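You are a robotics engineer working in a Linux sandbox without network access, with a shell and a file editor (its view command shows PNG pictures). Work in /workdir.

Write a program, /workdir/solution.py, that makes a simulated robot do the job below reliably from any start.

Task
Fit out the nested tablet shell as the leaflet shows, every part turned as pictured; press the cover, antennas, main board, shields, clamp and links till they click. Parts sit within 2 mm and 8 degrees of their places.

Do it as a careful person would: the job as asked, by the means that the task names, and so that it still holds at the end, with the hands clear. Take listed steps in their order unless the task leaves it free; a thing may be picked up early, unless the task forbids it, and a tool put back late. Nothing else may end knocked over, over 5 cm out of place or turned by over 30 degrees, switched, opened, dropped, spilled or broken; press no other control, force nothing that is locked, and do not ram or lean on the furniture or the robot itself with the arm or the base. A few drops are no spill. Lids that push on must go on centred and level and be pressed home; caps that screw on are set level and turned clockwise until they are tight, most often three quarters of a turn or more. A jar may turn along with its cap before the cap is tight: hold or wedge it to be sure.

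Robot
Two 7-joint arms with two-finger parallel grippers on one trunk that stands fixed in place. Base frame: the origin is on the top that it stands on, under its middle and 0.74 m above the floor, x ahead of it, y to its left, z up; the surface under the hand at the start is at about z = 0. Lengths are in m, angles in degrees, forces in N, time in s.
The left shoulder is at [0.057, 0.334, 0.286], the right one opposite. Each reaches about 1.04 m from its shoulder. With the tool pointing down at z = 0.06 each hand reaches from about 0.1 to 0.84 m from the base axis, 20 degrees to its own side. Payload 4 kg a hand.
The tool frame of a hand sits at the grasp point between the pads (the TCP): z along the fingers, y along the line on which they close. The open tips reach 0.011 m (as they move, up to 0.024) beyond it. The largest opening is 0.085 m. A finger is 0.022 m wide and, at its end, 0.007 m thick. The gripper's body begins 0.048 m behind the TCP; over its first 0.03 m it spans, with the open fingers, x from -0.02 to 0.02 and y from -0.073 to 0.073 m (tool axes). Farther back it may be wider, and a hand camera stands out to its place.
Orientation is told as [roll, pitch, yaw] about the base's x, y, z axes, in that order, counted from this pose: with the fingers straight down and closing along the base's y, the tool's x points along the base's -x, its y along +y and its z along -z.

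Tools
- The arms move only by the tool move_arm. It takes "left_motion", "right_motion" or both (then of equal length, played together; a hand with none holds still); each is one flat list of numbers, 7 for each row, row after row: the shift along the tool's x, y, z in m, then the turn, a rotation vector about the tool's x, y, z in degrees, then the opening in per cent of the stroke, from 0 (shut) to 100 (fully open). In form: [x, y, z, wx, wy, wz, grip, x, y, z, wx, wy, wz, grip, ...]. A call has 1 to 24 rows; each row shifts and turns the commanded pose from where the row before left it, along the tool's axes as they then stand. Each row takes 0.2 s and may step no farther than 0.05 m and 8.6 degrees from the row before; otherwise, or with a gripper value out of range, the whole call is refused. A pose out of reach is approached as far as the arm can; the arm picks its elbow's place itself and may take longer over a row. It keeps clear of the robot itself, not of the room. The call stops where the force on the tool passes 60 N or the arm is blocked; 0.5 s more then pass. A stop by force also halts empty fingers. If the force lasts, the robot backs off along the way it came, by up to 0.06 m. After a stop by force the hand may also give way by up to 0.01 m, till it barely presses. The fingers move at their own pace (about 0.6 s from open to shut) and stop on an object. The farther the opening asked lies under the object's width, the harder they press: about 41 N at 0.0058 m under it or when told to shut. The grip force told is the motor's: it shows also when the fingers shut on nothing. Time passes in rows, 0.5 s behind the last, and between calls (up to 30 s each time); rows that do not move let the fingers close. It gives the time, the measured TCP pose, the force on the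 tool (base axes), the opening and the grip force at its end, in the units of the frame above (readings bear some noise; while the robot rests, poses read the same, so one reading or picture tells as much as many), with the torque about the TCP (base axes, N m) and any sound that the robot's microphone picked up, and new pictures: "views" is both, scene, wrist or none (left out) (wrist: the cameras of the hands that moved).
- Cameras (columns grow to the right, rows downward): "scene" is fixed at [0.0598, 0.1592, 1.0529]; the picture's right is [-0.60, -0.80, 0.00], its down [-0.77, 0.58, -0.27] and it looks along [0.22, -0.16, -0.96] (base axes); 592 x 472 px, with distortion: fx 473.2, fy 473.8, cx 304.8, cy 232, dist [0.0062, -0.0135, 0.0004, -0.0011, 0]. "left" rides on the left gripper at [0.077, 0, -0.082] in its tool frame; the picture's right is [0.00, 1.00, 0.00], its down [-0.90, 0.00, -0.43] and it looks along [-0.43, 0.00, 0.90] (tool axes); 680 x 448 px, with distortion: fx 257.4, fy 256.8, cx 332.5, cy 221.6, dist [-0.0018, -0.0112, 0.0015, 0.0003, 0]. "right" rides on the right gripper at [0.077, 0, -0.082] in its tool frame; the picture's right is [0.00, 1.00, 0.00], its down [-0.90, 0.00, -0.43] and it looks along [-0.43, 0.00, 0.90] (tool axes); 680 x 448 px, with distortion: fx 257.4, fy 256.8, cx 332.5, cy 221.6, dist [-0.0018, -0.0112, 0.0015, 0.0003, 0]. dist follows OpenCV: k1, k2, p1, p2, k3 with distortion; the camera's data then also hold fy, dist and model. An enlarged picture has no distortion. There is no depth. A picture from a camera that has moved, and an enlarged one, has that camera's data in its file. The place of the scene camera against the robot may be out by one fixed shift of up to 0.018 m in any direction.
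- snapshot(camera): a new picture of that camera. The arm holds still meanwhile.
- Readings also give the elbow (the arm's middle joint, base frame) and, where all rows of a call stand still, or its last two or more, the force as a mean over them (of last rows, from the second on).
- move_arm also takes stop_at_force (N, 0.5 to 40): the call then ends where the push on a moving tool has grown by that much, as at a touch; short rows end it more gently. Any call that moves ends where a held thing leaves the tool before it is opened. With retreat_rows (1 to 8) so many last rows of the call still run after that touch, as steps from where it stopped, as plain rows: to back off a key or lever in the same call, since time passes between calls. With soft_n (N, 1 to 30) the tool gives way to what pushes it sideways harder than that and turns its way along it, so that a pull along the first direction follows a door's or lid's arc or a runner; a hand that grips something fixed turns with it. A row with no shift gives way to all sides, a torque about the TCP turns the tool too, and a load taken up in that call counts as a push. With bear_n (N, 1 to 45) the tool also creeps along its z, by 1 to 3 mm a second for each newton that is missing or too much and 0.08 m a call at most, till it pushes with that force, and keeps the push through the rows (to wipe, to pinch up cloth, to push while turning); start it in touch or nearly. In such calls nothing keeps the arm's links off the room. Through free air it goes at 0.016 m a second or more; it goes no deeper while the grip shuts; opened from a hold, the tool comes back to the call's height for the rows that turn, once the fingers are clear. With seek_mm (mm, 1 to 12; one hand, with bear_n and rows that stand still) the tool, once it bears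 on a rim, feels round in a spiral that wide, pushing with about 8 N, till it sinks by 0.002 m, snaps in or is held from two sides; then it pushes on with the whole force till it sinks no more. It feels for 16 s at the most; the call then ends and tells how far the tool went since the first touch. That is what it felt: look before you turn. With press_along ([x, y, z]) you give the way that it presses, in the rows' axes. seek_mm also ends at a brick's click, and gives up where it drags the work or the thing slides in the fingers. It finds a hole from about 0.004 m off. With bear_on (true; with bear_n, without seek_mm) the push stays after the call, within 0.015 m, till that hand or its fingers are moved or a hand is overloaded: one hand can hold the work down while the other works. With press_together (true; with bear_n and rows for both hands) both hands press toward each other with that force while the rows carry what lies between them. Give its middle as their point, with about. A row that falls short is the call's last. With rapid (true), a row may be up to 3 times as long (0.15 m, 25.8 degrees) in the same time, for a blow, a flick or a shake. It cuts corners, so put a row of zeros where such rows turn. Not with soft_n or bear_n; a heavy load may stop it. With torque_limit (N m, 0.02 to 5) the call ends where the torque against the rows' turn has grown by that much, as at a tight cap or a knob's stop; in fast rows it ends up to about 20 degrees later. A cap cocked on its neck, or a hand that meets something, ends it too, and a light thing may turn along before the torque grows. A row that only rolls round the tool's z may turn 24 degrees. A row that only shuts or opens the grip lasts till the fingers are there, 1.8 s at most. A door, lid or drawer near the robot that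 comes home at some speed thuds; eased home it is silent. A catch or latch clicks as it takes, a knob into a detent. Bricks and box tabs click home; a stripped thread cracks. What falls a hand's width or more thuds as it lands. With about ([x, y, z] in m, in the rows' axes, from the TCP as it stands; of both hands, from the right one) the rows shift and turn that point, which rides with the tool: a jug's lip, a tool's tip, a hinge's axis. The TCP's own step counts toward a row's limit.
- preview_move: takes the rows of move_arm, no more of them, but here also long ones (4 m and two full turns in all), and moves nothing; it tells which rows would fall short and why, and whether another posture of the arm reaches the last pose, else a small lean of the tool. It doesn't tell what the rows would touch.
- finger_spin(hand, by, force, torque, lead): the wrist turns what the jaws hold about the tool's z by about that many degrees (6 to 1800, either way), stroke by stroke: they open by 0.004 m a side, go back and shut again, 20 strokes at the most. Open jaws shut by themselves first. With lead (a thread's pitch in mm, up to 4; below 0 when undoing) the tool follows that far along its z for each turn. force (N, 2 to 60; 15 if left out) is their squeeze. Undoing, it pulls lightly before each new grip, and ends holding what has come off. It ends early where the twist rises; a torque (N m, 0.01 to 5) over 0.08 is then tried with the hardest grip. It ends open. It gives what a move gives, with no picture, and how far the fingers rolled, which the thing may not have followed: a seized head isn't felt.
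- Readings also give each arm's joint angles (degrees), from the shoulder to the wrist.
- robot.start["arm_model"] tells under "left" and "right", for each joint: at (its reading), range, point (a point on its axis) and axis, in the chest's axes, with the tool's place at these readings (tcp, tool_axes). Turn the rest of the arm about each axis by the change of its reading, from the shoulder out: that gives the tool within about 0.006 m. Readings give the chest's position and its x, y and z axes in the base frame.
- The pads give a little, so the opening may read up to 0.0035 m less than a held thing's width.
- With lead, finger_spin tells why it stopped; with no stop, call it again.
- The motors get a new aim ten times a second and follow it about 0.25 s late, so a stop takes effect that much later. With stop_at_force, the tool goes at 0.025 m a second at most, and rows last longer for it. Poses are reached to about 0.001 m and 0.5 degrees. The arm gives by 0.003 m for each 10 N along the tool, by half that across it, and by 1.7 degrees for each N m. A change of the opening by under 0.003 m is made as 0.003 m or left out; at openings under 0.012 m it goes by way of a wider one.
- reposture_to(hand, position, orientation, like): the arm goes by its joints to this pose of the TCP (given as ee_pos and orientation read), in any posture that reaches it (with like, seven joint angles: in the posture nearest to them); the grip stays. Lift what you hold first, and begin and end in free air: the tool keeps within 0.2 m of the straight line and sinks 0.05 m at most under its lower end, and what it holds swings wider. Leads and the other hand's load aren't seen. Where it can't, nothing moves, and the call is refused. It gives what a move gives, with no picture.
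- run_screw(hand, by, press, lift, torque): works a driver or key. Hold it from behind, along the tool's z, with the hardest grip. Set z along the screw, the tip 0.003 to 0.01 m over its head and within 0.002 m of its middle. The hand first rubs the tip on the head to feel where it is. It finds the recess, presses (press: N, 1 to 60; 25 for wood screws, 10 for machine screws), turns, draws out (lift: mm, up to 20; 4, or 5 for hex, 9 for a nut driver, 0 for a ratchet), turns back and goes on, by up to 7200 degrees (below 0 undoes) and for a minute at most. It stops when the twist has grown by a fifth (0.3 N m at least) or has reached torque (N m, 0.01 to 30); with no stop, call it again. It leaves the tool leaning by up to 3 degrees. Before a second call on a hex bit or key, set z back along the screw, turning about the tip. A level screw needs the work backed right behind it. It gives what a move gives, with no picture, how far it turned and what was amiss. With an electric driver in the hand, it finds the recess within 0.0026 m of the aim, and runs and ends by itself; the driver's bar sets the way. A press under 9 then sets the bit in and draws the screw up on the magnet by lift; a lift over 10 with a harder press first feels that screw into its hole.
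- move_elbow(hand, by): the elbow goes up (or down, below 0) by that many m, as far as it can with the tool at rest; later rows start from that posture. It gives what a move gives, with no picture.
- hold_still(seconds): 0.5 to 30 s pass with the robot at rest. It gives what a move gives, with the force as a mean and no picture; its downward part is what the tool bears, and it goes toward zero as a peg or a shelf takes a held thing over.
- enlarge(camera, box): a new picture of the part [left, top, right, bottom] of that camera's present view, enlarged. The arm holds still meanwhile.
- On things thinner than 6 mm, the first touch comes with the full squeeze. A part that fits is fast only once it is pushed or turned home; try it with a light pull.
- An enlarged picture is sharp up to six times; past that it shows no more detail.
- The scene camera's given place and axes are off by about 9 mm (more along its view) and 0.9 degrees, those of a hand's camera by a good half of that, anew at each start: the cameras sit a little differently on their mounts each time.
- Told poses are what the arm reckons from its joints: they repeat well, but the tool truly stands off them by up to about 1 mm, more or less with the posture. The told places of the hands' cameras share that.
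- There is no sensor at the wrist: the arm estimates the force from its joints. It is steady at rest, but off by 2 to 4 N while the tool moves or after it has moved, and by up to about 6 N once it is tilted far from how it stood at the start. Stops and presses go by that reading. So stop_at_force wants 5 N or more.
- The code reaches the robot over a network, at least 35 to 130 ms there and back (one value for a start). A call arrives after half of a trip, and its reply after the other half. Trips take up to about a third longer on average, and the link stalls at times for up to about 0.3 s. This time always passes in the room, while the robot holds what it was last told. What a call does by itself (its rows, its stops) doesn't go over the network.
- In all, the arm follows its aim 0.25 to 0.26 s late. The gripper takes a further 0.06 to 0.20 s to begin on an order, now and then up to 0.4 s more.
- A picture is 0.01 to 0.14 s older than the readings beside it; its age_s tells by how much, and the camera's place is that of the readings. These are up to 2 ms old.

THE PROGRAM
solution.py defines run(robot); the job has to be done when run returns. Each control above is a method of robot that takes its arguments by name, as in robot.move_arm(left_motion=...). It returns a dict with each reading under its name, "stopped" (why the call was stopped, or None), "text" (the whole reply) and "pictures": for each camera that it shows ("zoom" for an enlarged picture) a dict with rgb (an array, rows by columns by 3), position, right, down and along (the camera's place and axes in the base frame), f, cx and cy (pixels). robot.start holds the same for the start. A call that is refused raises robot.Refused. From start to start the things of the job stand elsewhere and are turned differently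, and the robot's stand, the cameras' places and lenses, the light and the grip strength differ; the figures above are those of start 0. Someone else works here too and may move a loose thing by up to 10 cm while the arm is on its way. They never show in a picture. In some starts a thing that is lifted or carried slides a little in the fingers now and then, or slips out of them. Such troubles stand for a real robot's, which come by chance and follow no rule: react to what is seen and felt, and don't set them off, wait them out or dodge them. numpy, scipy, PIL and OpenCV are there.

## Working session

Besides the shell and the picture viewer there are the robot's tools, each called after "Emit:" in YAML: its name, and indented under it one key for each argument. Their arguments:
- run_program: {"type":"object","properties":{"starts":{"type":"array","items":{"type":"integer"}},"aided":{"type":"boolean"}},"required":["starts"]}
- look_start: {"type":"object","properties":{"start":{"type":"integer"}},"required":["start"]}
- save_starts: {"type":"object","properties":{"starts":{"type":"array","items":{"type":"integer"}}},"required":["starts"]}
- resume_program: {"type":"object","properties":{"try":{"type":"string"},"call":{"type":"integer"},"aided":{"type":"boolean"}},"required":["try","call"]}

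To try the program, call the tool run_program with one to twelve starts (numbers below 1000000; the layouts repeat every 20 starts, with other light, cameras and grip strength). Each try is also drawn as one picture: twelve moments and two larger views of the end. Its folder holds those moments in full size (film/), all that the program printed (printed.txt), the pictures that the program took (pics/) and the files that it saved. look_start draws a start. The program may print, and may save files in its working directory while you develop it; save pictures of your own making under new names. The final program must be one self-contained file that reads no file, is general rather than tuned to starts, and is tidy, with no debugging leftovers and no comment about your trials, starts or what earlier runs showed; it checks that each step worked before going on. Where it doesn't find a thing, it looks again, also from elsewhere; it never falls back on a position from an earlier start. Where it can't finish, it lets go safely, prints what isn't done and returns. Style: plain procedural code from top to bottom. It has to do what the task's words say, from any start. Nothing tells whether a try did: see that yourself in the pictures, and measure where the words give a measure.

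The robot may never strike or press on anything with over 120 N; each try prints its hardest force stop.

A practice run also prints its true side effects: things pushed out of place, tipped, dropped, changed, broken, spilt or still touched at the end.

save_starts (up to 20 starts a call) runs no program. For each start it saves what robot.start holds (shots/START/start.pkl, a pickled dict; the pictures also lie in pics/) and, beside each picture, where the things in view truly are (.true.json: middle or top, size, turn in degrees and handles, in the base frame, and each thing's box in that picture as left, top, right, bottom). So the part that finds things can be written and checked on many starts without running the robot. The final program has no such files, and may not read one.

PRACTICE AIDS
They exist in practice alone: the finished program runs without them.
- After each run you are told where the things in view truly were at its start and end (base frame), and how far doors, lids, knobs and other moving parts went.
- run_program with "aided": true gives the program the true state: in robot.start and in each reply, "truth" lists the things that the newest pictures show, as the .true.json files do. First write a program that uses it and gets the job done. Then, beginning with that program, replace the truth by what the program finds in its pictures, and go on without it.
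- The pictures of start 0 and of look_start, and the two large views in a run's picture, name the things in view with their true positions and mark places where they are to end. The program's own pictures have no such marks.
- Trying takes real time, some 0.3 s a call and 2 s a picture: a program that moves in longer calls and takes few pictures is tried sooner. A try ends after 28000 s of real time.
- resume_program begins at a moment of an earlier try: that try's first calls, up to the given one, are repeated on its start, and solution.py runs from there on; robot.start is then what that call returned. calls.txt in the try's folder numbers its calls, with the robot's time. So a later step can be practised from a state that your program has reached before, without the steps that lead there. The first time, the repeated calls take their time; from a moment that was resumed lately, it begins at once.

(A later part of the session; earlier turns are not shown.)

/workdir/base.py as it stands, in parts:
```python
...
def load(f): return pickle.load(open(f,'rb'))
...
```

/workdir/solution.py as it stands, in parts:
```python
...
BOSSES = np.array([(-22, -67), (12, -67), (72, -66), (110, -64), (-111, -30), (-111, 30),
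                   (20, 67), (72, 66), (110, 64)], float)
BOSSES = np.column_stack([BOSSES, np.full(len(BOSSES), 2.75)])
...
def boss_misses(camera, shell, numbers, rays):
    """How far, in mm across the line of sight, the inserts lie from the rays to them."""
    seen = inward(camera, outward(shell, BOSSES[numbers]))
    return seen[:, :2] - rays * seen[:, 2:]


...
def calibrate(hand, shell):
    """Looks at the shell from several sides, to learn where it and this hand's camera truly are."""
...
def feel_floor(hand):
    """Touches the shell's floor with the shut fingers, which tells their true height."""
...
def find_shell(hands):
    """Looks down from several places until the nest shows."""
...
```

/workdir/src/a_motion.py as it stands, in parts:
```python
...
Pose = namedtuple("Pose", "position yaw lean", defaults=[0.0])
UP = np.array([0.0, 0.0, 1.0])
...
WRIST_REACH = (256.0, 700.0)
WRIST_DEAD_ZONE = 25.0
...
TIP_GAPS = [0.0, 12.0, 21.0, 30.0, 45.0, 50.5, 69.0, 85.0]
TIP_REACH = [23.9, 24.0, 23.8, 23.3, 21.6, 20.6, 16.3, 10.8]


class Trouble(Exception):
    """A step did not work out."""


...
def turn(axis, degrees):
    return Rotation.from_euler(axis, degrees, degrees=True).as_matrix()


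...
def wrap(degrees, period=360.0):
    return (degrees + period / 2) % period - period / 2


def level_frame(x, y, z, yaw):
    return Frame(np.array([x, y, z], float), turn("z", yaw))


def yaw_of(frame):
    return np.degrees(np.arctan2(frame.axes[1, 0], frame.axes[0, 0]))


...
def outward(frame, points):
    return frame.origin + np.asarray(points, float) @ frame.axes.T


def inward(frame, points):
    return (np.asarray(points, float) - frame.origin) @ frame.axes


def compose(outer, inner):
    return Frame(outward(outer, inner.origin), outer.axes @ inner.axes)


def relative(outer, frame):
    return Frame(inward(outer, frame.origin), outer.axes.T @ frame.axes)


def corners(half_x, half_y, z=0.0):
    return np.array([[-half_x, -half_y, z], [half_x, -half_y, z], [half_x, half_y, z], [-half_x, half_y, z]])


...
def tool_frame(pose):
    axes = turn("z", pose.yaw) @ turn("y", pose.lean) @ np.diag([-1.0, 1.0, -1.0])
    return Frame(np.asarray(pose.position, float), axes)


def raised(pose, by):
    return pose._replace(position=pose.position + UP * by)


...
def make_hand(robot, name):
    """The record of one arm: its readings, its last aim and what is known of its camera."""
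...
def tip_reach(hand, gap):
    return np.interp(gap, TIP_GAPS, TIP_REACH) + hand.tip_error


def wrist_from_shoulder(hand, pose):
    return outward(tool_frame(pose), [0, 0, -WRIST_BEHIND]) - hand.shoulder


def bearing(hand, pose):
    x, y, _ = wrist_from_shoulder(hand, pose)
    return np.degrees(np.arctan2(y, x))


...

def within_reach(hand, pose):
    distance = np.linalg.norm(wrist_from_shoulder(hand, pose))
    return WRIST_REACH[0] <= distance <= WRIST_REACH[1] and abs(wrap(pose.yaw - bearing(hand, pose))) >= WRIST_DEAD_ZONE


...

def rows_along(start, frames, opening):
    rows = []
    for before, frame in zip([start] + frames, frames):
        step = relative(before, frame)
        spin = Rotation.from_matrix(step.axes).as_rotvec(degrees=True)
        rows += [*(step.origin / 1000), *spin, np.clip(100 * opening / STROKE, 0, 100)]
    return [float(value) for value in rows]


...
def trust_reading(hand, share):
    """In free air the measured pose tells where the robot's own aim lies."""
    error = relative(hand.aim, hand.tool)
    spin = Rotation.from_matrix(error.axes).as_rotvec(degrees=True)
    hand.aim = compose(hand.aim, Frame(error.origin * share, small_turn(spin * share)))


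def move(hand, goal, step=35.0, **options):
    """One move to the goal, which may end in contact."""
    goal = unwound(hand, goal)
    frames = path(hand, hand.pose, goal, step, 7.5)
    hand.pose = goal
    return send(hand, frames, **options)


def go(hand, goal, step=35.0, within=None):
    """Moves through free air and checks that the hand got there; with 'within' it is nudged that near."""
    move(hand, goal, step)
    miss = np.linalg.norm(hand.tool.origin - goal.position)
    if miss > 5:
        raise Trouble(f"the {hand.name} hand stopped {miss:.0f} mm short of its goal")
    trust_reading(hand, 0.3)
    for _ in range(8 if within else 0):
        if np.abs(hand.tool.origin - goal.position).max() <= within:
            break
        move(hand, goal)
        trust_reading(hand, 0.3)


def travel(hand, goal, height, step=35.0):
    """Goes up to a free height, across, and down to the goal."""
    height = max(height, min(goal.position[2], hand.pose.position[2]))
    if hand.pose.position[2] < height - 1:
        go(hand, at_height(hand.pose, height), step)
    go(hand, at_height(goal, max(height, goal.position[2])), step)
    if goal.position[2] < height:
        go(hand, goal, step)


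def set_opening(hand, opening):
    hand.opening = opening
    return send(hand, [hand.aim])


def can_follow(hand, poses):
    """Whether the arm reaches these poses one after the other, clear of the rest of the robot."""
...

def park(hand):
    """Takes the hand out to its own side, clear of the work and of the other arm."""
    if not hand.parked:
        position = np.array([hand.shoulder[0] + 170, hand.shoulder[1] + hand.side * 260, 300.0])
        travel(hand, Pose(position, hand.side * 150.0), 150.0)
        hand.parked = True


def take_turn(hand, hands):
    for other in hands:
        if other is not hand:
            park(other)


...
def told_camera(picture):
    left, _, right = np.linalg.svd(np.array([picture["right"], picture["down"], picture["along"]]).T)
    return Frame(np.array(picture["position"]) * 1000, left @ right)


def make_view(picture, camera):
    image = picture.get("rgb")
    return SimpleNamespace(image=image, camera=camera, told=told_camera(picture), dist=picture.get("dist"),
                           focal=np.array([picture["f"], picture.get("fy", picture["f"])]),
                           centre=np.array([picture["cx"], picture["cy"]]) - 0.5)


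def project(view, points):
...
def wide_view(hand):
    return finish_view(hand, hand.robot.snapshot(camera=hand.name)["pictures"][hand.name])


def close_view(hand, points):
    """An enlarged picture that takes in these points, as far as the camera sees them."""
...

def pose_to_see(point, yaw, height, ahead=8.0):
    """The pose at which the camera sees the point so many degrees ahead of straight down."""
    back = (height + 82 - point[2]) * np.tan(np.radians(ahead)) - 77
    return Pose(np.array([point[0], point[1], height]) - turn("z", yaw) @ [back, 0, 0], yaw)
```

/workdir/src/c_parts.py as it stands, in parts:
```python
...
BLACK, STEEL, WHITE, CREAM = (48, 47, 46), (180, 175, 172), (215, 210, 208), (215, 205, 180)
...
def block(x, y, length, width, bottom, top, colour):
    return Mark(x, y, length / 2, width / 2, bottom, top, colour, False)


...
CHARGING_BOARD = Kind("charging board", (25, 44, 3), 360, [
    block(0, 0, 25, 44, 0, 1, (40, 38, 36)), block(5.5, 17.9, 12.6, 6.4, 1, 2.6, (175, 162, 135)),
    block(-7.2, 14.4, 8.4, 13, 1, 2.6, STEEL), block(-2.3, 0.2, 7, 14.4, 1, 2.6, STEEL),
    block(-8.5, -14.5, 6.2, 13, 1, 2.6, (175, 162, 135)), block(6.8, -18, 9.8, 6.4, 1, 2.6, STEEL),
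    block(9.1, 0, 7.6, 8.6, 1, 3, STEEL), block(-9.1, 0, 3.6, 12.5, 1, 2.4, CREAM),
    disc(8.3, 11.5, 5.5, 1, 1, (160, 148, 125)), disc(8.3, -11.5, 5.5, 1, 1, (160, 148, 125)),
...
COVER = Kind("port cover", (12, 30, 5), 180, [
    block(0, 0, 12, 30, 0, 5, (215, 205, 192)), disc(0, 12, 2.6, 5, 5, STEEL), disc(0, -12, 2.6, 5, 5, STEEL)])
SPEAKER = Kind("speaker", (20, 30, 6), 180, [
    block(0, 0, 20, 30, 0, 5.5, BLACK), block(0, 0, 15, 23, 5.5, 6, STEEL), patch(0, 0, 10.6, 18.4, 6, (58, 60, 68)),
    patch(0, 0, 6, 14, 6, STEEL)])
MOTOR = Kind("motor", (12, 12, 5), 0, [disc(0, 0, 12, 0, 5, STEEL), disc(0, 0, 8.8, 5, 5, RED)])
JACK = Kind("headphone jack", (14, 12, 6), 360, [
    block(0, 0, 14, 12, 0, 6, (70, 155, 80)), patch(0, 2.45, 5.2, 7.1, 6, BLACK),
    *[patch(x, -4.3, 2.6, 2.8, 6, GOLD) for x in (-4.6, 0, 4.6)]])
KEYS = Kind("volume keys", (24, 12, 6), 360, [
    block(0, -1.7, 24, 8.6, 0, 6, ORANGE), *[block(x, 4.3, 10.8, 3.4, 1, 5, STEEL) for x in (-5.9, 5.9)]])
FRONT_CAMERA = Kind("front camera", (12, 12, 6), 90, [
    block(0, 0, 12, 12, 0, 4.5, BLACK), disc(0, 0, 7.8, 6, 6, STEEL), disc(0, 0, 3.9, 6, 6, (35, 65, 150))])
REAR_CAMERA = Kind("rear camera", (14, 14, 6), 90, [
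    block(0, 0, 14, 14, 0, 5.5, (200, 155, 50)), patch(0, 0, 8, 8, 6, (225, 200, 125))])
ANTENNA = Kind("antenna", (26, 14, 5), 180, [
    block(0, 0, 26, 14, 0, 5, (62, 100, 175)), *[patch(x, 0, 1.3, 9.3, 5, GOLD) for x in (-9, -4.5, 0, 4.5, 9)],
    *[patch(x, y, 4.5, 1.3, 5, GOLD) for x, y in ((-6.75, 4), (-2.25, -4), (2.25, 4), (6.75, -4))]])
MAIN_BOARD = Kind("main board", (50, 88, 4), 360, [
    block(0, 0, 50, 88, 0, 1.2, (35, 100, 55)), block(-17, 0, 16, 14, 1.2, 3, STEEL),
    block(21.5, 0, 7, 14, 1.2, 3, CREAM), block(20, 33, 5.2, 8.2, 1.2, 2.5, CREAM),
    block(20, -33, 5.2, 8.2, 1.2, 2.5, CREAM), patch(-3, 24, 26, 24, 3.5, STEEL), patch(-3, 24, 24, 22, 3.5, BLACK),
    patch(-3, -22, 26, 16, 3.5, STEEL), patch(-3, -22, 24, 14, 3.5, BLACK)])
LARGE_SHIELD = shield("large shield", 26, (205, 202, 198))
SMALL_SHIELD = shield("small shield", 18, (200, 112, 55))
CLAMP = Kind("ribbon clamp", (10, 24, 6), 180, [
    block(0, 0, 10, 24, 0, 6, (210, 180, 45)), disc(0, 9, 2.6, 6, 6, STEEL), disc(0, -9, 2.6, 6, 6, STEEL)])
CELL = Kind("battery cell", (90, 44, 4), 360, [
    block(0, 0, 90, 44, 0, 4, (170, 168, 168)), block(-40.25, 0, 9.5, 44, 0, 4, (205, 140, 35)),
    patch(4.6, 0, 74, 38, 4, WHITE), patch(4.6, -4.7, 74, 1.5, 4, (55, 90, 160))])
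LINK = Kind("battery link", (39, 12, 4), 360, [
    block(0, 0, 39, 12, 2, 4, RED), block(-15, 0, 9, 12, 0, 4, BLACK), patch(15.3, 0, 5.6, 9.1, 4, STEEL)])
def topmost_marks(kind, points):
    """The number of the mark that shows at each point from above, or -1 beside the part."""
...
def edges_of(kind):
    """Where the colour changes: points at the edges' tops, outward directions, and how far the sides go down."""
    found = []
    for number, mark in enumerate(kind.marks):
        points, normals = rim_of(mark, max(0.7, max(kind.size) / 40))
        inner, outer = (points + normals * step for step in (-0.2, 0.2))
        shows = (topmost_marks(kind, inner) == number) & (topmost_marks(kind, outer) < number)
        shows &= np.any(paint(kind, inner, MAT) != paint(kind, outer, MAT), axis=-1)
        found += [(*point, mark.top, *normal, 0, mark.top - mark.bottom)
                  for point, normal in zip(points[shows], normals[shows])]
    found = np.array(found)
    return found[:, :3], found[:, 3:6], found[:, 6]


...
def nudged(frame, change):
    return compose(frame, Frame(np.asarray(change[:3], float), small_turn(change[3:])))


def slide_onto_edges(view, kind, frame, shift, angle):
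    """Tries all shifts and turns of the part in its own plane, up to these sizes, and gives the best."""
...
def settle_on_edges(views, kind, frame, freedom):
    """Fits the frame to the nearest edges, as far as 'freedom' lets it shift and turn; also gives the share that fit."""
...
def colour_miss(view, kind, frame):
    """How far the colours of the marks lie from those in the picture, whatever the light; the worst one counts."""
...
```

View /workdir/v/a.png

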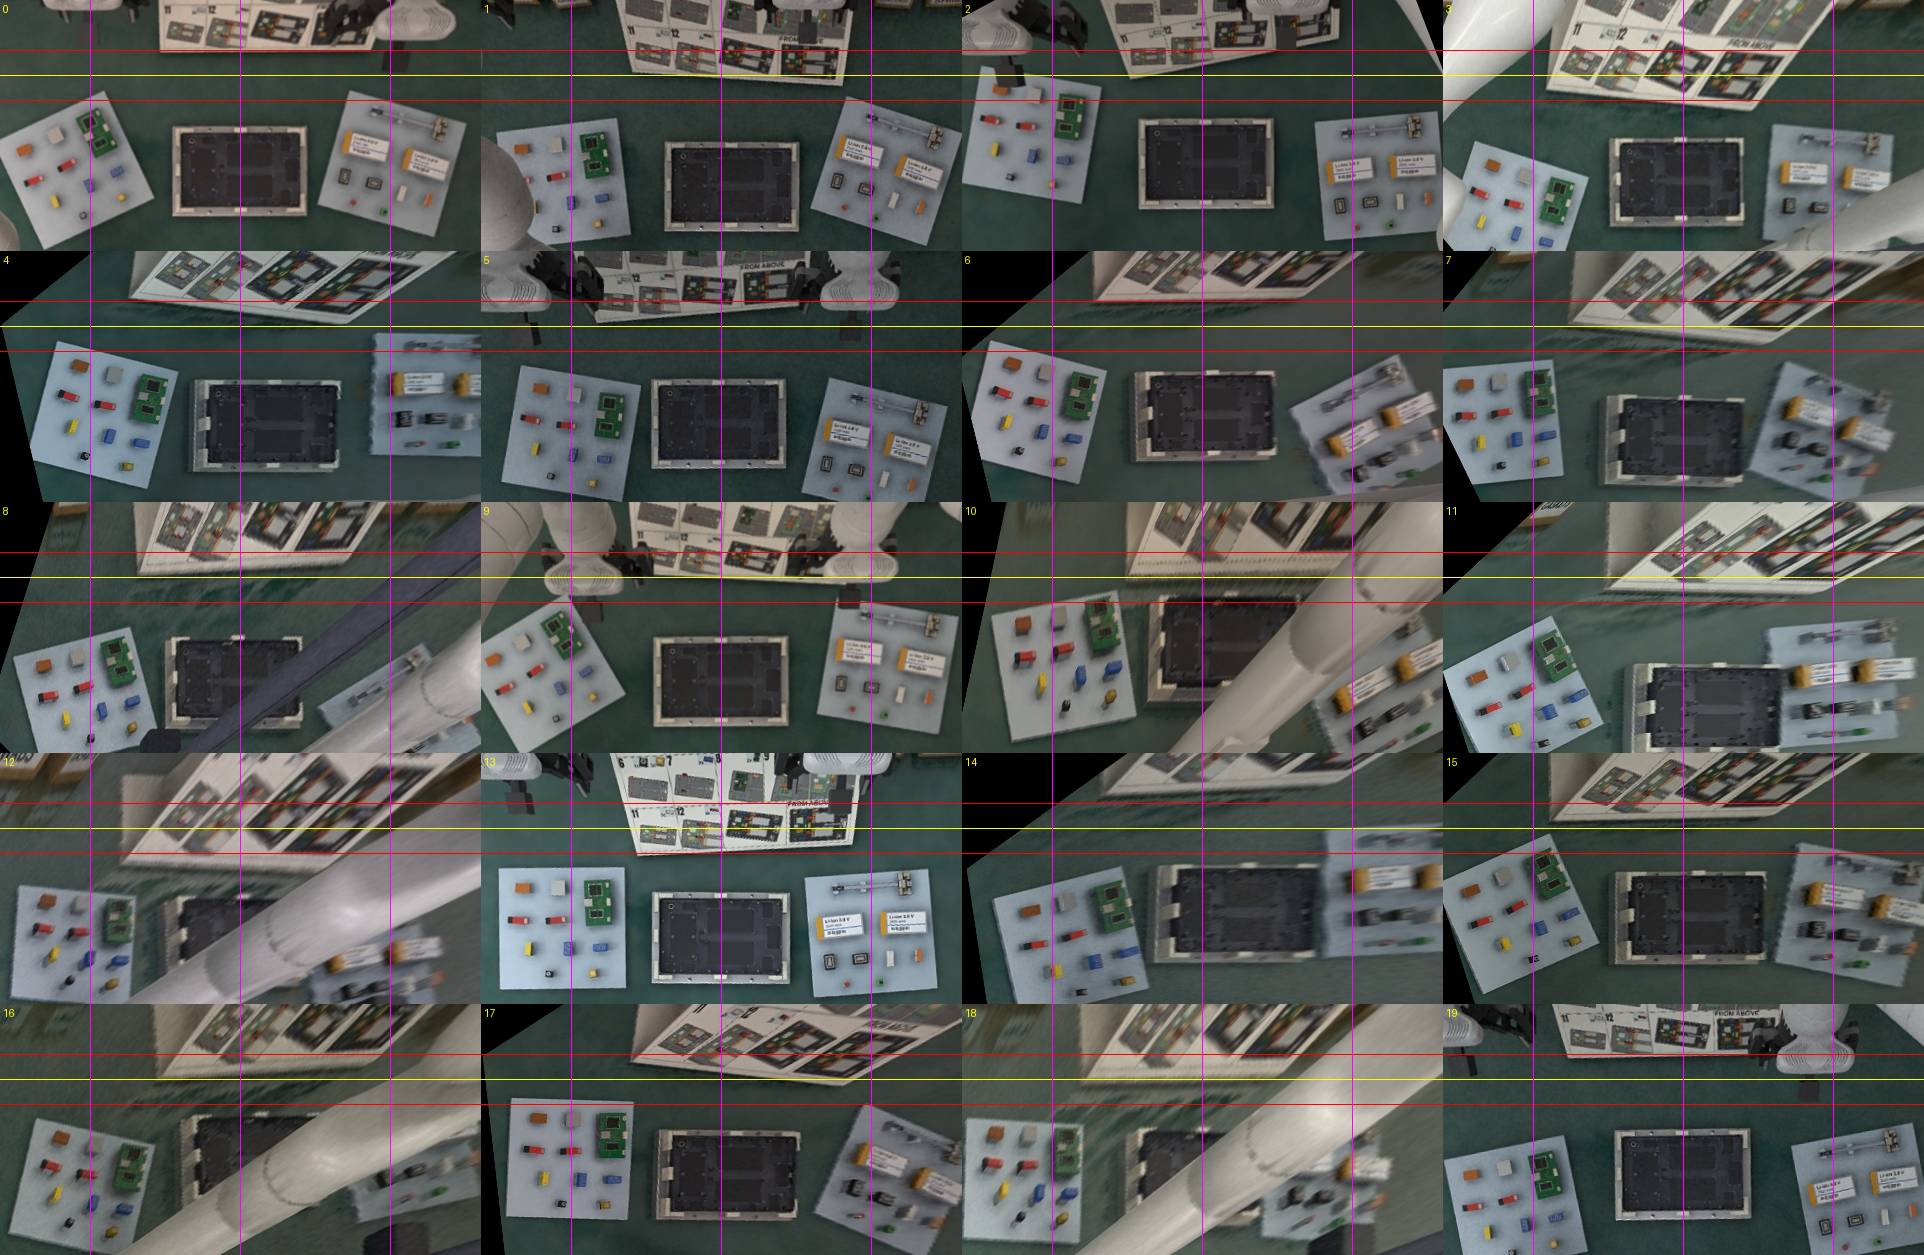

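```bash
cd /workdir
python3 - <<'EOF'
p='/workdir/src/a_motion.py'; s=open(p).read()
a=s.index("def within_reach"); b=s.index("def rows_along")
s=s[:a]+'''def clear_of_room(hand, pose):
    """Whether the hand keeps off the leaflet that leans behind the shell, and off the ends of the bench."""
    if hand.shell is None:
        return True
    x, y, z = inward(hand.shell, outward(tool_frame(pose), HAND_OUTLINE)).T
    return bool(np.all((np.abs(x) < 640) & (y < np.where(np.abs(x) < 300, 130 + z / 2, 350))))


def within_reach(hand, pose):
    distance = np.linalg.norm(wrist_from_shoulder(hand, pose))
    return (WRIST_REACH[0] <= distance <= WRIST_REACH[1] and clear_of_room(hand, pose)
            and abs(wrap(pose.yaw - bearing(hand, pose))) >= WRIST_DEAD_ZONE)


def path(hand, start, goal, step, angle):
    """Tool frames from start to goal: a straight line, bent outward where it passes too near the shoulder."""
    nearest = min(WRIST_REACH[0], *(np.linalg.norm(wrist_from_shoulder(hand, end)) for end in (start, goal)))
    line = np.linspace([*start.position, *start[1:]], [*goal.position, *goal[1:]], 40)
    for row in line[1:-1]:
        wrist = wrist_from_shoulder(hand, Pose(row[:3], *row[3:]))
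        radius = np.hypot(*wrist[:2])
        row[:2] += wrist[:2] / radius * max(np.sqrt(max(nearest ** 2 - wrist[2] ** 2, 0)) - radius, 0)
    steps = np.diff(line, axis=0)
    lengths = np.maximum(np.linalg.norm(steps[:, :3], axis=1) / step, np.linalg.norm(steps[:, 3:], axis=1) / angle)
    gone = np.cumsum([0, *(lengths + 1e-9)])
    stops = np.linspace(0, gone[-1], int(np.ceil(gone[-1])) + 1)[1:]
    rows = np.column_stack([np.interp(stops, gone, column) for column in line.T])
    return [tool_frame(Pose(row[:3], *row[3:])) for row in rows]


'''+s[b:]
s=s.replace('''TIP_REACH = [''','''TIP_REACH = [''').replace('''

class Trouble''','''# The outermost points of a hand in its tool frame: fingertips, knuckles, camera and wrist.
HAND_OUTLINE = np.array([(x, y * side, z) for side in (-1, 1) for x, y, z in (
    (11, 40, 20), (-11, 40, 20), (20, 73, -48), (-20, 73, -48), (98, 20, -68), (50, 50, -140), (-50, 50, -140))])


class Trouble''',1)
a=s.index("def go("); b=s.index("def travel")
s=s[:a]+'''def go(hand, goal, step=35.0, within=None):
    """Moves through free air and checks that the hand got there; with 'within' it is nudged that near."""
    for _ in range(9):
        reply = move(hand, goal, step)
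        miss = hand.tool.origin - goal.position
        if reply["stopped"] or np.linalg.norm(miss) > 5 or np.linalg.norm(hand.force) > 12:
            raise Trouble(f"the {hand.name} hand did not get through ({reply['stopped'] or 'something holds it back'})")
        trust_reading(hand, 0.3)
        if not within or np.abs(miss).max() <= within:
            break


'''+s[b:]
a=s.index("def park("); b=s.index("def take_turn")
s=s[:a]+'''def park(hand):
    """Takes the hand high up in front of its shoulder, clear of the work and of the other arm."""
    if not hand.parked:
        travel(hand, Pose(np.array([hand.shoulder[0] + 270, hand.shoulder[1], 480.0]), 180.0), 150.0)
        hand.parked = True


'''+s[b:]
open(p,'w').write(s)
p='/workdir/src/c_parts.py'; s=open(p).read()
s=s.replace('''        found += [(*point, mark.top, *normal, 0, mark.top - mark.bottom)
                  for point, normal in zip(points[shows], normals[shows])]''','''        beside = np.array([other.top for other in kind.marks] + [0])[topmost_marks(kind, outer)]
        depths = mark.top - np.clip(beside, mark.bottom, mark.top)
        found += [(*point, mark.top, *normal, 0, depth)
                  for point, normal, depth in zip(points[shows], normals[shows], depths[shows])]''')
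s=s.replace("block(0, 0, 20, 30, 0, 5.5, BLACK), block(0, 0, 15, 23, 5.5, 6, STEEL)","block(0, 0, 19.7, 29.7, 0.8, 5.2, BLACK), block(0, 0, 15, 23, 5.5, 6, STEEL)")
open(p,'w').write(s)
EOF
cat > src/d_handling.py <<'EOF'

# ---------------------------------------------------------------- looking at one part

def fit_part(view, kind, guess, shift, angle):
    """The part's frame near a guess at the same level, and whether the picture bears it out."""
    frame = slide_onto_edges(view, kind, guess, shift, angle)
    frame = slide_onto_edges(view, kind, frame, 1.0, 2.0)
    frame, support = settle_on_edges([view], kind, frame, (2, 2, 0, 0, 0, 3))
    return frame, support if colour_miss(view, kind, frame) < 0.35 else 0.0


def view_of(hand, kind, frame, margin):
    outline = corners(kind.size[0] / 2 + margin, kind.size[1] / 2 + margin, kind.size[2])
    return close_view(hand, outward(frame, outline))


def vantages(hand, point, yaw, height):
    """Two poses that show the point from different sides: one from about straight above and one aslant."""
    options = []
    for turned in (0, 45, -45, 90, -90, 135, -135, 180):
        for higher in (0, 50, 100, 150):
            for ahead, aside in ((7, 0), (27, 0), (10, 22), (10, -22)):
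                pose = pose_to_see(point, yaw + turned, height + higher, ahead, aside)
                if within_reach(hand, pose):
                    sight = point - outward(tool_frame(pose), hand.mount.origin)
                    cost = abs(turned) / 60 + higher / 50 + abs(aside) / 15 + ahead / 20
                    options.append((cost, pose, sight / np.linalg.norm(sight)))
    options.sort(key=lambda option: option[0])
    for _, first, first_sight in options[:12]:
        if can_follow(hand, [first]):
            others = [(cost + abs(wrap(pose.yaw - first.yaw)) / 20, pose) for cost, pose, sight in options
                      if sight @ first_sight < np.cos(np.radians(18))]
            for _, second in sorted(others, key=lambda option: option[0])[:6]:
                if can_follow(hand, [first, second]):
                    return first, second
    raise Trouble(f"the {hand.name} camera cannot get near")


def along_sight(view, kind, frame, level):
    """The frame moved along the line of sight to another level."""
    sight = outward(frame, UP * kind.size[2]) - view.camera.origin
    return frame._replace(origin=frame.origin + sight * (level - frame.origin[2]) / sight[2])


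def measure(hand, kind, guess, yaw):
    """Looks closely at a part from two sides; its frame in the base, or None if it is not near the guess."""
    first, second = vantages(hand, guess.origin, yaw, 65 + max(kind.size) / 2)
    travel(hand, first, CLEAR_HEIGHT)
    above = view_of(hand, kind, guess, 12)
    frame, support = fit_part(above, kind, guess, 5.0, 9.0)
    if support < 0.6:
        return None
    travel(hand, second, CLEAR_HEIGHT)
    aslant = view_of(hand, kind, frame, 10)
    seen, support = fit_part(aslant, kind, frame, 2.0, 1.5)
    if support < 0.55:
        return None
    frame, support = settle_on_edges([above, aslant], kind, halfway(above, frame, aslant, seen), (1, 1, 2, 0, 0, 1))
    return frame


def halfway(first_view, first, second_view, second):
    """The frame where the lines of sight through two findings of a part cross."""
    sights = [frame.origin - view.camera.origin for view, frame in ((first_view, first), (second_view, second))]
    shares = np.linalg.lstsq(np.column_stack([sights[0], -sights[1]]), second.origin - first.origin, rcond=None)[0]
    return first._replace(origin=(first.origin + shares[0] * sights[0] + second.origin + shares[1] * sights[1]) / 2)


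# ---------------------------------------------------------------- taking and setting down

# How a part is held: the hand's yaw against it, the fingertips' middle in its frame, its width there, the hand's lean.
Grip = namedtuple("Grip", "yaw tips width lean", defaults=[0.0])

CLEAR_HEIGHT = 65.0
CARRY_LEVEL = 33.0


def gripping(hand, frame, grip):
    """The pose of the hand that holds a part at this frame."""
    pose = Pose(outward(frame, grip.tips), yaw_of(frame) + grip.yaw, grip.lean)
    return pose._replace(position=outward(tool_frame(pose), [0, 0, -tip_reach(hand, grip.width - 1)]))


def at_level(frame, level):
    return frame._replace(origin=np.array([*frame.origin[:2], level]))


def holds(hand, grip):
    return grip.width - 3.6 < hand.gap < grip.width + 1.2


def take(hand, kind, frame, grip):
    """Grips and lifts a part; gives its frame in the tool's."""
    pose = gripping(hand, frame, grip)
    hand.opening = grip.width + 11
    travel(hand, raised(pose, 10), CLEAR_HEIGHT)
    go(hand, pose, step=2.5, within=0.25)
    held = relative(hand.tool, frame)
    set_opening(hand, grip.width - 5)
    if not holds(hand, grip):
        raise Trouble(f"the fingers did not close on the {kind.name}")
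    go(hand, gripping(hand, at_level(frame, CARRY_LEVEL), grip), step=5)
    squared = relative(tool_frame(pose), frame)
    return squared._replace(origin=np.array([held.origin[0], 0.0, held.origin[2]]))


def check_hold(hand, kind, held):
    """How the part truly sits in the fingers."""
    frame = compose(hand.tool, held)
    view = view_of(hand, kind, frame, 5)
    seen, support = fit_part(view, kind, frame, 2.5, 3.0)
    return relative(hand.tool, seen), support


def sight_shell(hand, near):
    """The shell's frame as the camera finds it from here, going by the inserts nearest to a point of it."""
    order = np.argsort(np.linalg.norm(BOSSES - near, axis=1))
    view = close_view(hand, outward(hand.shell, corners(125, 78)))
    numbers, rays = find_bosses(view, hand.shell, 3.0)

    def misses(change):
        found = boss_misses(view.camera, nudged(hand.shell, change), numbers, rays).ravel() / 0.06
        return np.concatenate([found, change / [1, 1, 0.4, 0.08, 0.08, 0.2]])

    if len(numbers) < 2:
        return hand.shell
    return nudged(hand.shell, least_squares(misses, np.zeros(6), loss="soft_l1", f_scale=2.0).x)


def set_down(hand, kind, frame, held, grip):
    """Lowers the held part to this frame and lets go; gives how far above it the part met something."""
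    tool = compose(frame, relative(held, level_frame(0, 0, 0, 0)))
    pose = gripping(hand, frame, grip)
    yaw = pose.yaw + wrap(yaw_of(tool) + 180 - pose.yaw)
    pose = Pose(np.array([*tool.origin[:2], pose.position[2]]), yaw, grip.lean)
    go(hand, raised(pose, 5), step=3, within=0.2)
    move(hand, raised(pose, -2), step=1.2)
    above = hand.tool.origin[2] - pose.position[2]
    move(hand, raised(pose, above - 0.3))
    set_opening(hand, grip.width + 5)
    move(hand, raised(pose, 20), step=6)
    return above


def press(hand, point, yaw):
    """Presses on a point with the shut fingers, harder and harder, until something clicks."""
    touch = Pose(point + UP * tip_reach(hand, 0), yaw)
    hand.opening = 0.0
    travel(hand, raised(touch, 12), touch.position[2] + 12)
    go(hand, raised(touch, 3), step=4, within=0.5)
    clicked = False
    for depth in (6, 10, 14, 17, 20):
        reply = move(hand, raised(touch, -depth), step=1.5)
        clicked = "click" in reply["text"]
        if clicked or reply["stopped"]:
            break
    move(hand, raised(touch, 20), step=5)
    return clicked
EOF
python3 - <<'EOF'
p='/workdir/src/a_motion.py'; s=open(p).read()
a=s.index("def pose_to_see")
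s=s[:a]+'''def pose_to_see(point, yaw, height, ahead=8.0, aside=0.0):
    """The pose at which the camera sees the point so many degrees ahead of straight down, and so many aside."""
    offset = (height + 82 - point[2]) * np.tan(np.radians([ahead, aside, 0])) - [77, 0, 0]
    return Pose(np.array([point[0], point[1], height]) - turn("z", yaw) @ offset, yaw)
'''
open(p,'w').write(s)
EOF
cat > devlib.py <<'EOF'

import pickle,time,os
np.set_printoptions(precision=2,suppress=True,linewidth=200)
KN={'kitted charging board':CHARGING_BOARD,'vibration motor':MOTOR,'headphone jack':JACK,'volume key block':KEYS,'rear camera':REAR_CAMERA,'front camera':FRONT_CAMERA,'battery cell':CELL,'speaker box':SPEAKER,'port cover':COVER,'ribbon clamp':CLAMP,'main board':MAIN_BOARD,'large shield':LARGE_SHIELD,'small shield':SMALL_SHIELD,'antenna':ANTENNA,'battery link':LINK}
def dump(v): return {**vars(v),'camera':tuple(v.camera),'told':tuple(v.told),'tool':tuple(v.tool)}
def plain(o):
    return ('F',tuple(o)) if isinstance(o,Frame) else ('P',tuple(o)) if isinstance(o,Pose) else o
def unplain(o):
    return (Frame if o[0]=='F' else Pose)(*o[1]) if isinstance(o,tuple) and len(o)==2 and isinstance(o[0],str) else o
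CALLS=[0]
def save_state(hands,name):
    pickle.dump([{k:plain(v) for k,v in vars(h).items() if k!='robot'} for h in hands],open(name,'wb')); print('STATE',name,'after call',CALLS[0])
def load_state(robot,name):
    return [SimpleNamespace(robot=robot,**{k:unplain(v) for k,v in d.items()}) for d in pickle.load(open(name,'rb'))]
class Spy:
    def __init__(s,robot): s.r=robot; s.start=robot.start; s.Refused=robot.Refused; s.last=None; s.truth=None
    def __getattr__(s,n):
        f=getattr(s.r,n)
        def g(**k):
            r=f(**k); CALLS[0]+=1; s.last=r
            if r.get('truth'): s.truth=r['truth']
            extra=[l for l in r['text'].split('\n') if not l.startswith(('left','right','time','chest')) and l.strip()] if n=='move_arm' else []
            if extra or r.get('stopped'): print('   ##',CALLS[0],n,r.get('stopped'),extra)
            return r
        return g
def overlay(v,kind,F,col=(255,0,255)):
    im=v.image.copy()
    p,n,d=edges_of(kind); eye=inward(F,v.camera.origin)
    p=p-np.outer(d*(np.sum((eye-p)*n,-1)>0),UP)
    for q in project(v,outward(F,p)): cv2.circle(im,(int(round(q[0]*8)),int(round(q[1]*8))),8,col,-1,cv2.LINE_AA,3)
    return im
FITS=[]
_fit=fit_part
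def fit_part(view,kind,guess,shift,angle):
    F,s=_fit(view,kind,guess,shift,angle)
    n=len(FITS); FITS.append((kind.name,dump(view),tuple(guess),tuple(F),s))
    e=relative(guess,F)
    print('   fit#%d %s sup %.2f col %.2f d'%(n,kind.name,s,colour_miss(view,kind,F)),e.origin,'%.1f'%yaw_of(e))
    cv2.imwrite('fit%03d.jpg'%n,overlay(view,kind,F)[...,::-1])
    return F,s
_go=go
def go(hand,goal,step=35.0,within=None):
    c=CALLS[0]; _go(hand,goal,step,within)
    if within: print('   nudged %d'%(CALLS[0]-c),hand.tool.origin-goal.position,'F',hand.force)
_fb=find_bosses
def find_bosses(view,shell,search):
    r=_fb(view,shell,search)
    if search<10: print('   bosses',r[0])
    return r
def true_frames(truth,kind):
    return [level_frame(t['centre'][0]*1000,t['centre'][1]*1000,t['foot_top_z'][0]*1000,t['yaw']+(180 if kind is CHARGING_BOARD else 0)) for t in truth if KN.get(t['name']) is kind]
def show_truth(robot,names):
    for t in robot.truth or []:
        if any(n in t['name'] for n in names): print('   TRUTH',t['name'],t['centre'],t['yaw'],'tilt',t['tilt'],t['foot_top_z'],{k:v for k,v in t.items() if k not in ('name','centre','yaw','tilt','foot_top_z','size')})
def scene(robot,point,half,name):
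    p=robot.start['pictures']['scene'] if 'scene' in robot.start.get('pictures',{}) else robot.snapshot(camera='scene')['pictures']['scene']
    q=project(make_view(p,told_camera(p)),np.array(point,float))
    im=robot.enlarge(camera='scene',box=[int(max(0,q[0]-half)),int(max(0,q[1]-half*.8)),int(min(591,q[0]+half)),int(min(471,q[1]+half*.8))])['pictures']['zoom']['rgb']
    cv2.imwrite(name+'.jpg',im[...,::-1])
EOF
cat > dev4.py <<'EOF'

def run(robot):
    robot=Spy(robot)
    hands=[make_hand(robot,n) for n in ('left','right')]
    shell=find_shell(hands)
    for hand in hands:
        take_turn(hand,hands)
        calibrate(hand,shell); shell=hand.shell
        feel_floor(hand)
        print(hand.name,'shell',shell.origin,yaw_of(shell),'mount',hand.mount_error.origin,'tip',hand.tip_error)
    save_state(hands,'s1.pkl')
    kind=CHARGING_BOARD
    guess=true_frames(robot.start['truth'],kind)[0]
    F=measure(hand,kind,guess,yaw_of(guess))
    print('measured',F.origin,yaw_of(F))
    F=at_level(F,13.0)
    pickle.dump(tuple(F),open('F.pkl','wb'))
    save_state(hands,'s2.pkl')
    # touch the top
    for spot in ((0,0),(-7,14)):
        touch=Pose(outward(F,[*spot,3])+UP*tip_reach(hand,0),yaw_of(F))
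        hand.opening=0
        travel(hand,raised(touch,4),60)
        move(hand,raised(touch,-3.5),step=1.5)
        print('top at',hand.tool.origin[2]-tip_reach(hand,0),hand.force)
        move(hand,raised(touch,10))
    for tips in (2.5,1.8,1.2,0.6,0):
        pose=gripping(hand,F,Grip(0,(0,0,tips),44))
        hand.opening=54
        travel(hand,raised(pose,8),pose.position[2]+8)
        go(hand,pose,2.5,0.25)
        set_opening(hand,39)
        print('tips',tips,'gap',hand.gap,hand.squeeze,hand.force,hand.tool.origin-pose.position)
        cv2.imwrite('g%d.jpg'%(tips*10),view_of(hand,kind,F,6).image[...,::-1])
        if hand.squeeze>10: break
        set_opening(hand,54)
    go(hand,raised(pose,20),5)
    print('gap',hand.gap,hand.squeeze)
    cv2.imwrite('w.jpg',wide_view(hand).image[...,::-1])
    show_truth(robot,['charg','ribbon c'])
    scene(robot,F.origin+[0,60,20],60,'sc')
EOF
cat src/*.py devlib.py dev4.py > solution.py
```

```text
(no output)
```

Emit:
run_program:
  starts: [15]
  aided: true

```text
start 15: the program ran to its end; ended at 113 s after 116 calls; force stops 0; side effects: none; picture: runs/014_start15/film.png
truly, at the start (base frame, m): kitted charging board middle [0.401, -0.379, 0.015], turned 78.0 degrees; vibration motor middle [0.243, -0.216, 0.016], turned -102.0 degrees; headphone jack middle [0.229, -0.278, 0.016], turned 170.0 degrees; volume key block middle [0.259, -0.364, 0.016], turned -16.0 degrees; rear camera middle [0.273, 0.252, 0.016], turned -60.0 degrees; front camera middle [0.239, 0.329, 0.016], turned -74.0 degrees; battery cell middle [0.355, -0.235, 0.015], turned -100.0 degrees; speaker box middle [0.294, -0.196, 0.016], turned -99.0 degrees; battery cell middle [0.328, -0.356, 0.015],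 turned -104.0 degrees; speaker box middle [0.284, -0.255, 0.016], turned -10.0 degrees; port cover middle [0.268, -0.311, 0.015], turned -105.0 degrees; ribbon clamp middle [0.267, 0.383, 0.016], turned -70.0 degrees; main board middle [0.402, 0.299, 0.015], turned -64.0 degrees; large shield middle [0.398, 0.381, 0.012], turned 24.0 degrees; small shield middle [0.371, 0.443, 0.012], turned -69.0 degrees; antenna middle [0.324, 0.26, 0.016], turned -63.0 degrees
truly, at the end (base frame, m): kitted charging board middle [0.41, -0.381, 0.015], turned 82.0 degrees; vibration motor middle [0.243, -0.216, 0.016], turned -102.0 degrees; headphone jack middle [0.229, -0.278, 0.016], turned 170.0 degrees; volume key block middle [0.259, -0.364, 0.016], turned -16.0 degrees; rear camera middle [0.273, 0.252, 0.016], turned -60.0 degrees; front camera middle [0.239, 0.329, 0.016], turned -74.0 degrees; battery cell middle [0.355, -0.235, 0.015], turned -100.0 degrees; speaker box middle [0.294, -0.196, 0.016], turned -99.0 degrees; battery cell middle [0.328, -0.356, 0.015], turned -104.0 degrees; speaker box middle [0.284, -0.255, 0.016], turned -10.0 degrees; port cover middle [0.268, -0.311, 0.015], turned -105.0 degrees; ribbon clamp middle [0.267, 0.383, 0.016], turned -70.0 degrees; main board middle [0.402, 0.299, 0.015], turned -64.0 degrees; large shield middle [0.398, 0.381, 0.012], turned 24.0 degrees; small shield middle [0.371, 0.443, 0.012], turned -69.0 degrees; antenna middle [0.324, 0.26, 0.016], turned -63.0 degrees
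left shell [319.84  31.23  13.5 ] -90.09635262006546 mount [-0.09  5.67  8.46] tip -0.19999999999999574
right shell [319.36  29.95  13.5 ] -89.57610110201448 mount [ 0.77  5.57 -4.89] tip 0.20000000000000284
STATE s1.pkl after call 49
   fit#0 charging board sup 1.00 col 0.10 d [-0.04  0.12 -0.  ] 0.9
   fit#1 charging board sup 0.93 col 0.10 d [-0.15  0.39 -0.  ] -0.2
measured [ 401.29 -379.06   12.51] -101.13000395801355
STATE s2.pkl after call 55
top at 15.999999999999993 [-1.4  0.   7.6]
top at 15.200000000000003 [-1.5  0.6  4.7]
   nudged 3 [ 0.01 -0.14  0.17] F [-0.1 -0.8 -0.3]
tips 2.5 gap 38.800000000000004 0.0 [ 0.2 -1.   0.1] [ 0.11 -0.24  0.47]
   nudged 5 [ 0.01 -0.24 -0.13] F [ 0.6 -0.3  0.2]
tips 1.8 gap 39.199999999999996 0.3 [1.7 0.1 2.8] [ 0.61 -0.54  1.07]
   nudged 9 [ 0.11 -0.14  1.07] F [-0.5 -0.2 -0.8]
tips 1.2 gap 39.6 0.0 [ 0.2 -0.4 -0.1] [0.61 0.56 0.27]
   nudged 4 [0.21 0.06 0.07] F [-0.6 -0.9 -0.4]
tips 0.6 gap 39.6 0.0 [-0.6 -0.9 -0.3] [0.31 0.06 0.07]
   nudged 4 [ 0.01 -0.04 -0.13] F [ 0.3  0.4 -0.8]
tips 0 gap 39.6 0.2 [-0.6  1.1 -0.6] [ 0.11  0.06 -0.13]
gap 54.5 0.1
   TRUTH kitted charging board [0.41, -0.381, 0.015] 82.0 tilt 0 [0.013, 0.016] {}
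   TRUTH ribbon clamp [0.267, 0.383, 0.016] -70.0 tilt 0 [0.013, 0.019] {}
```

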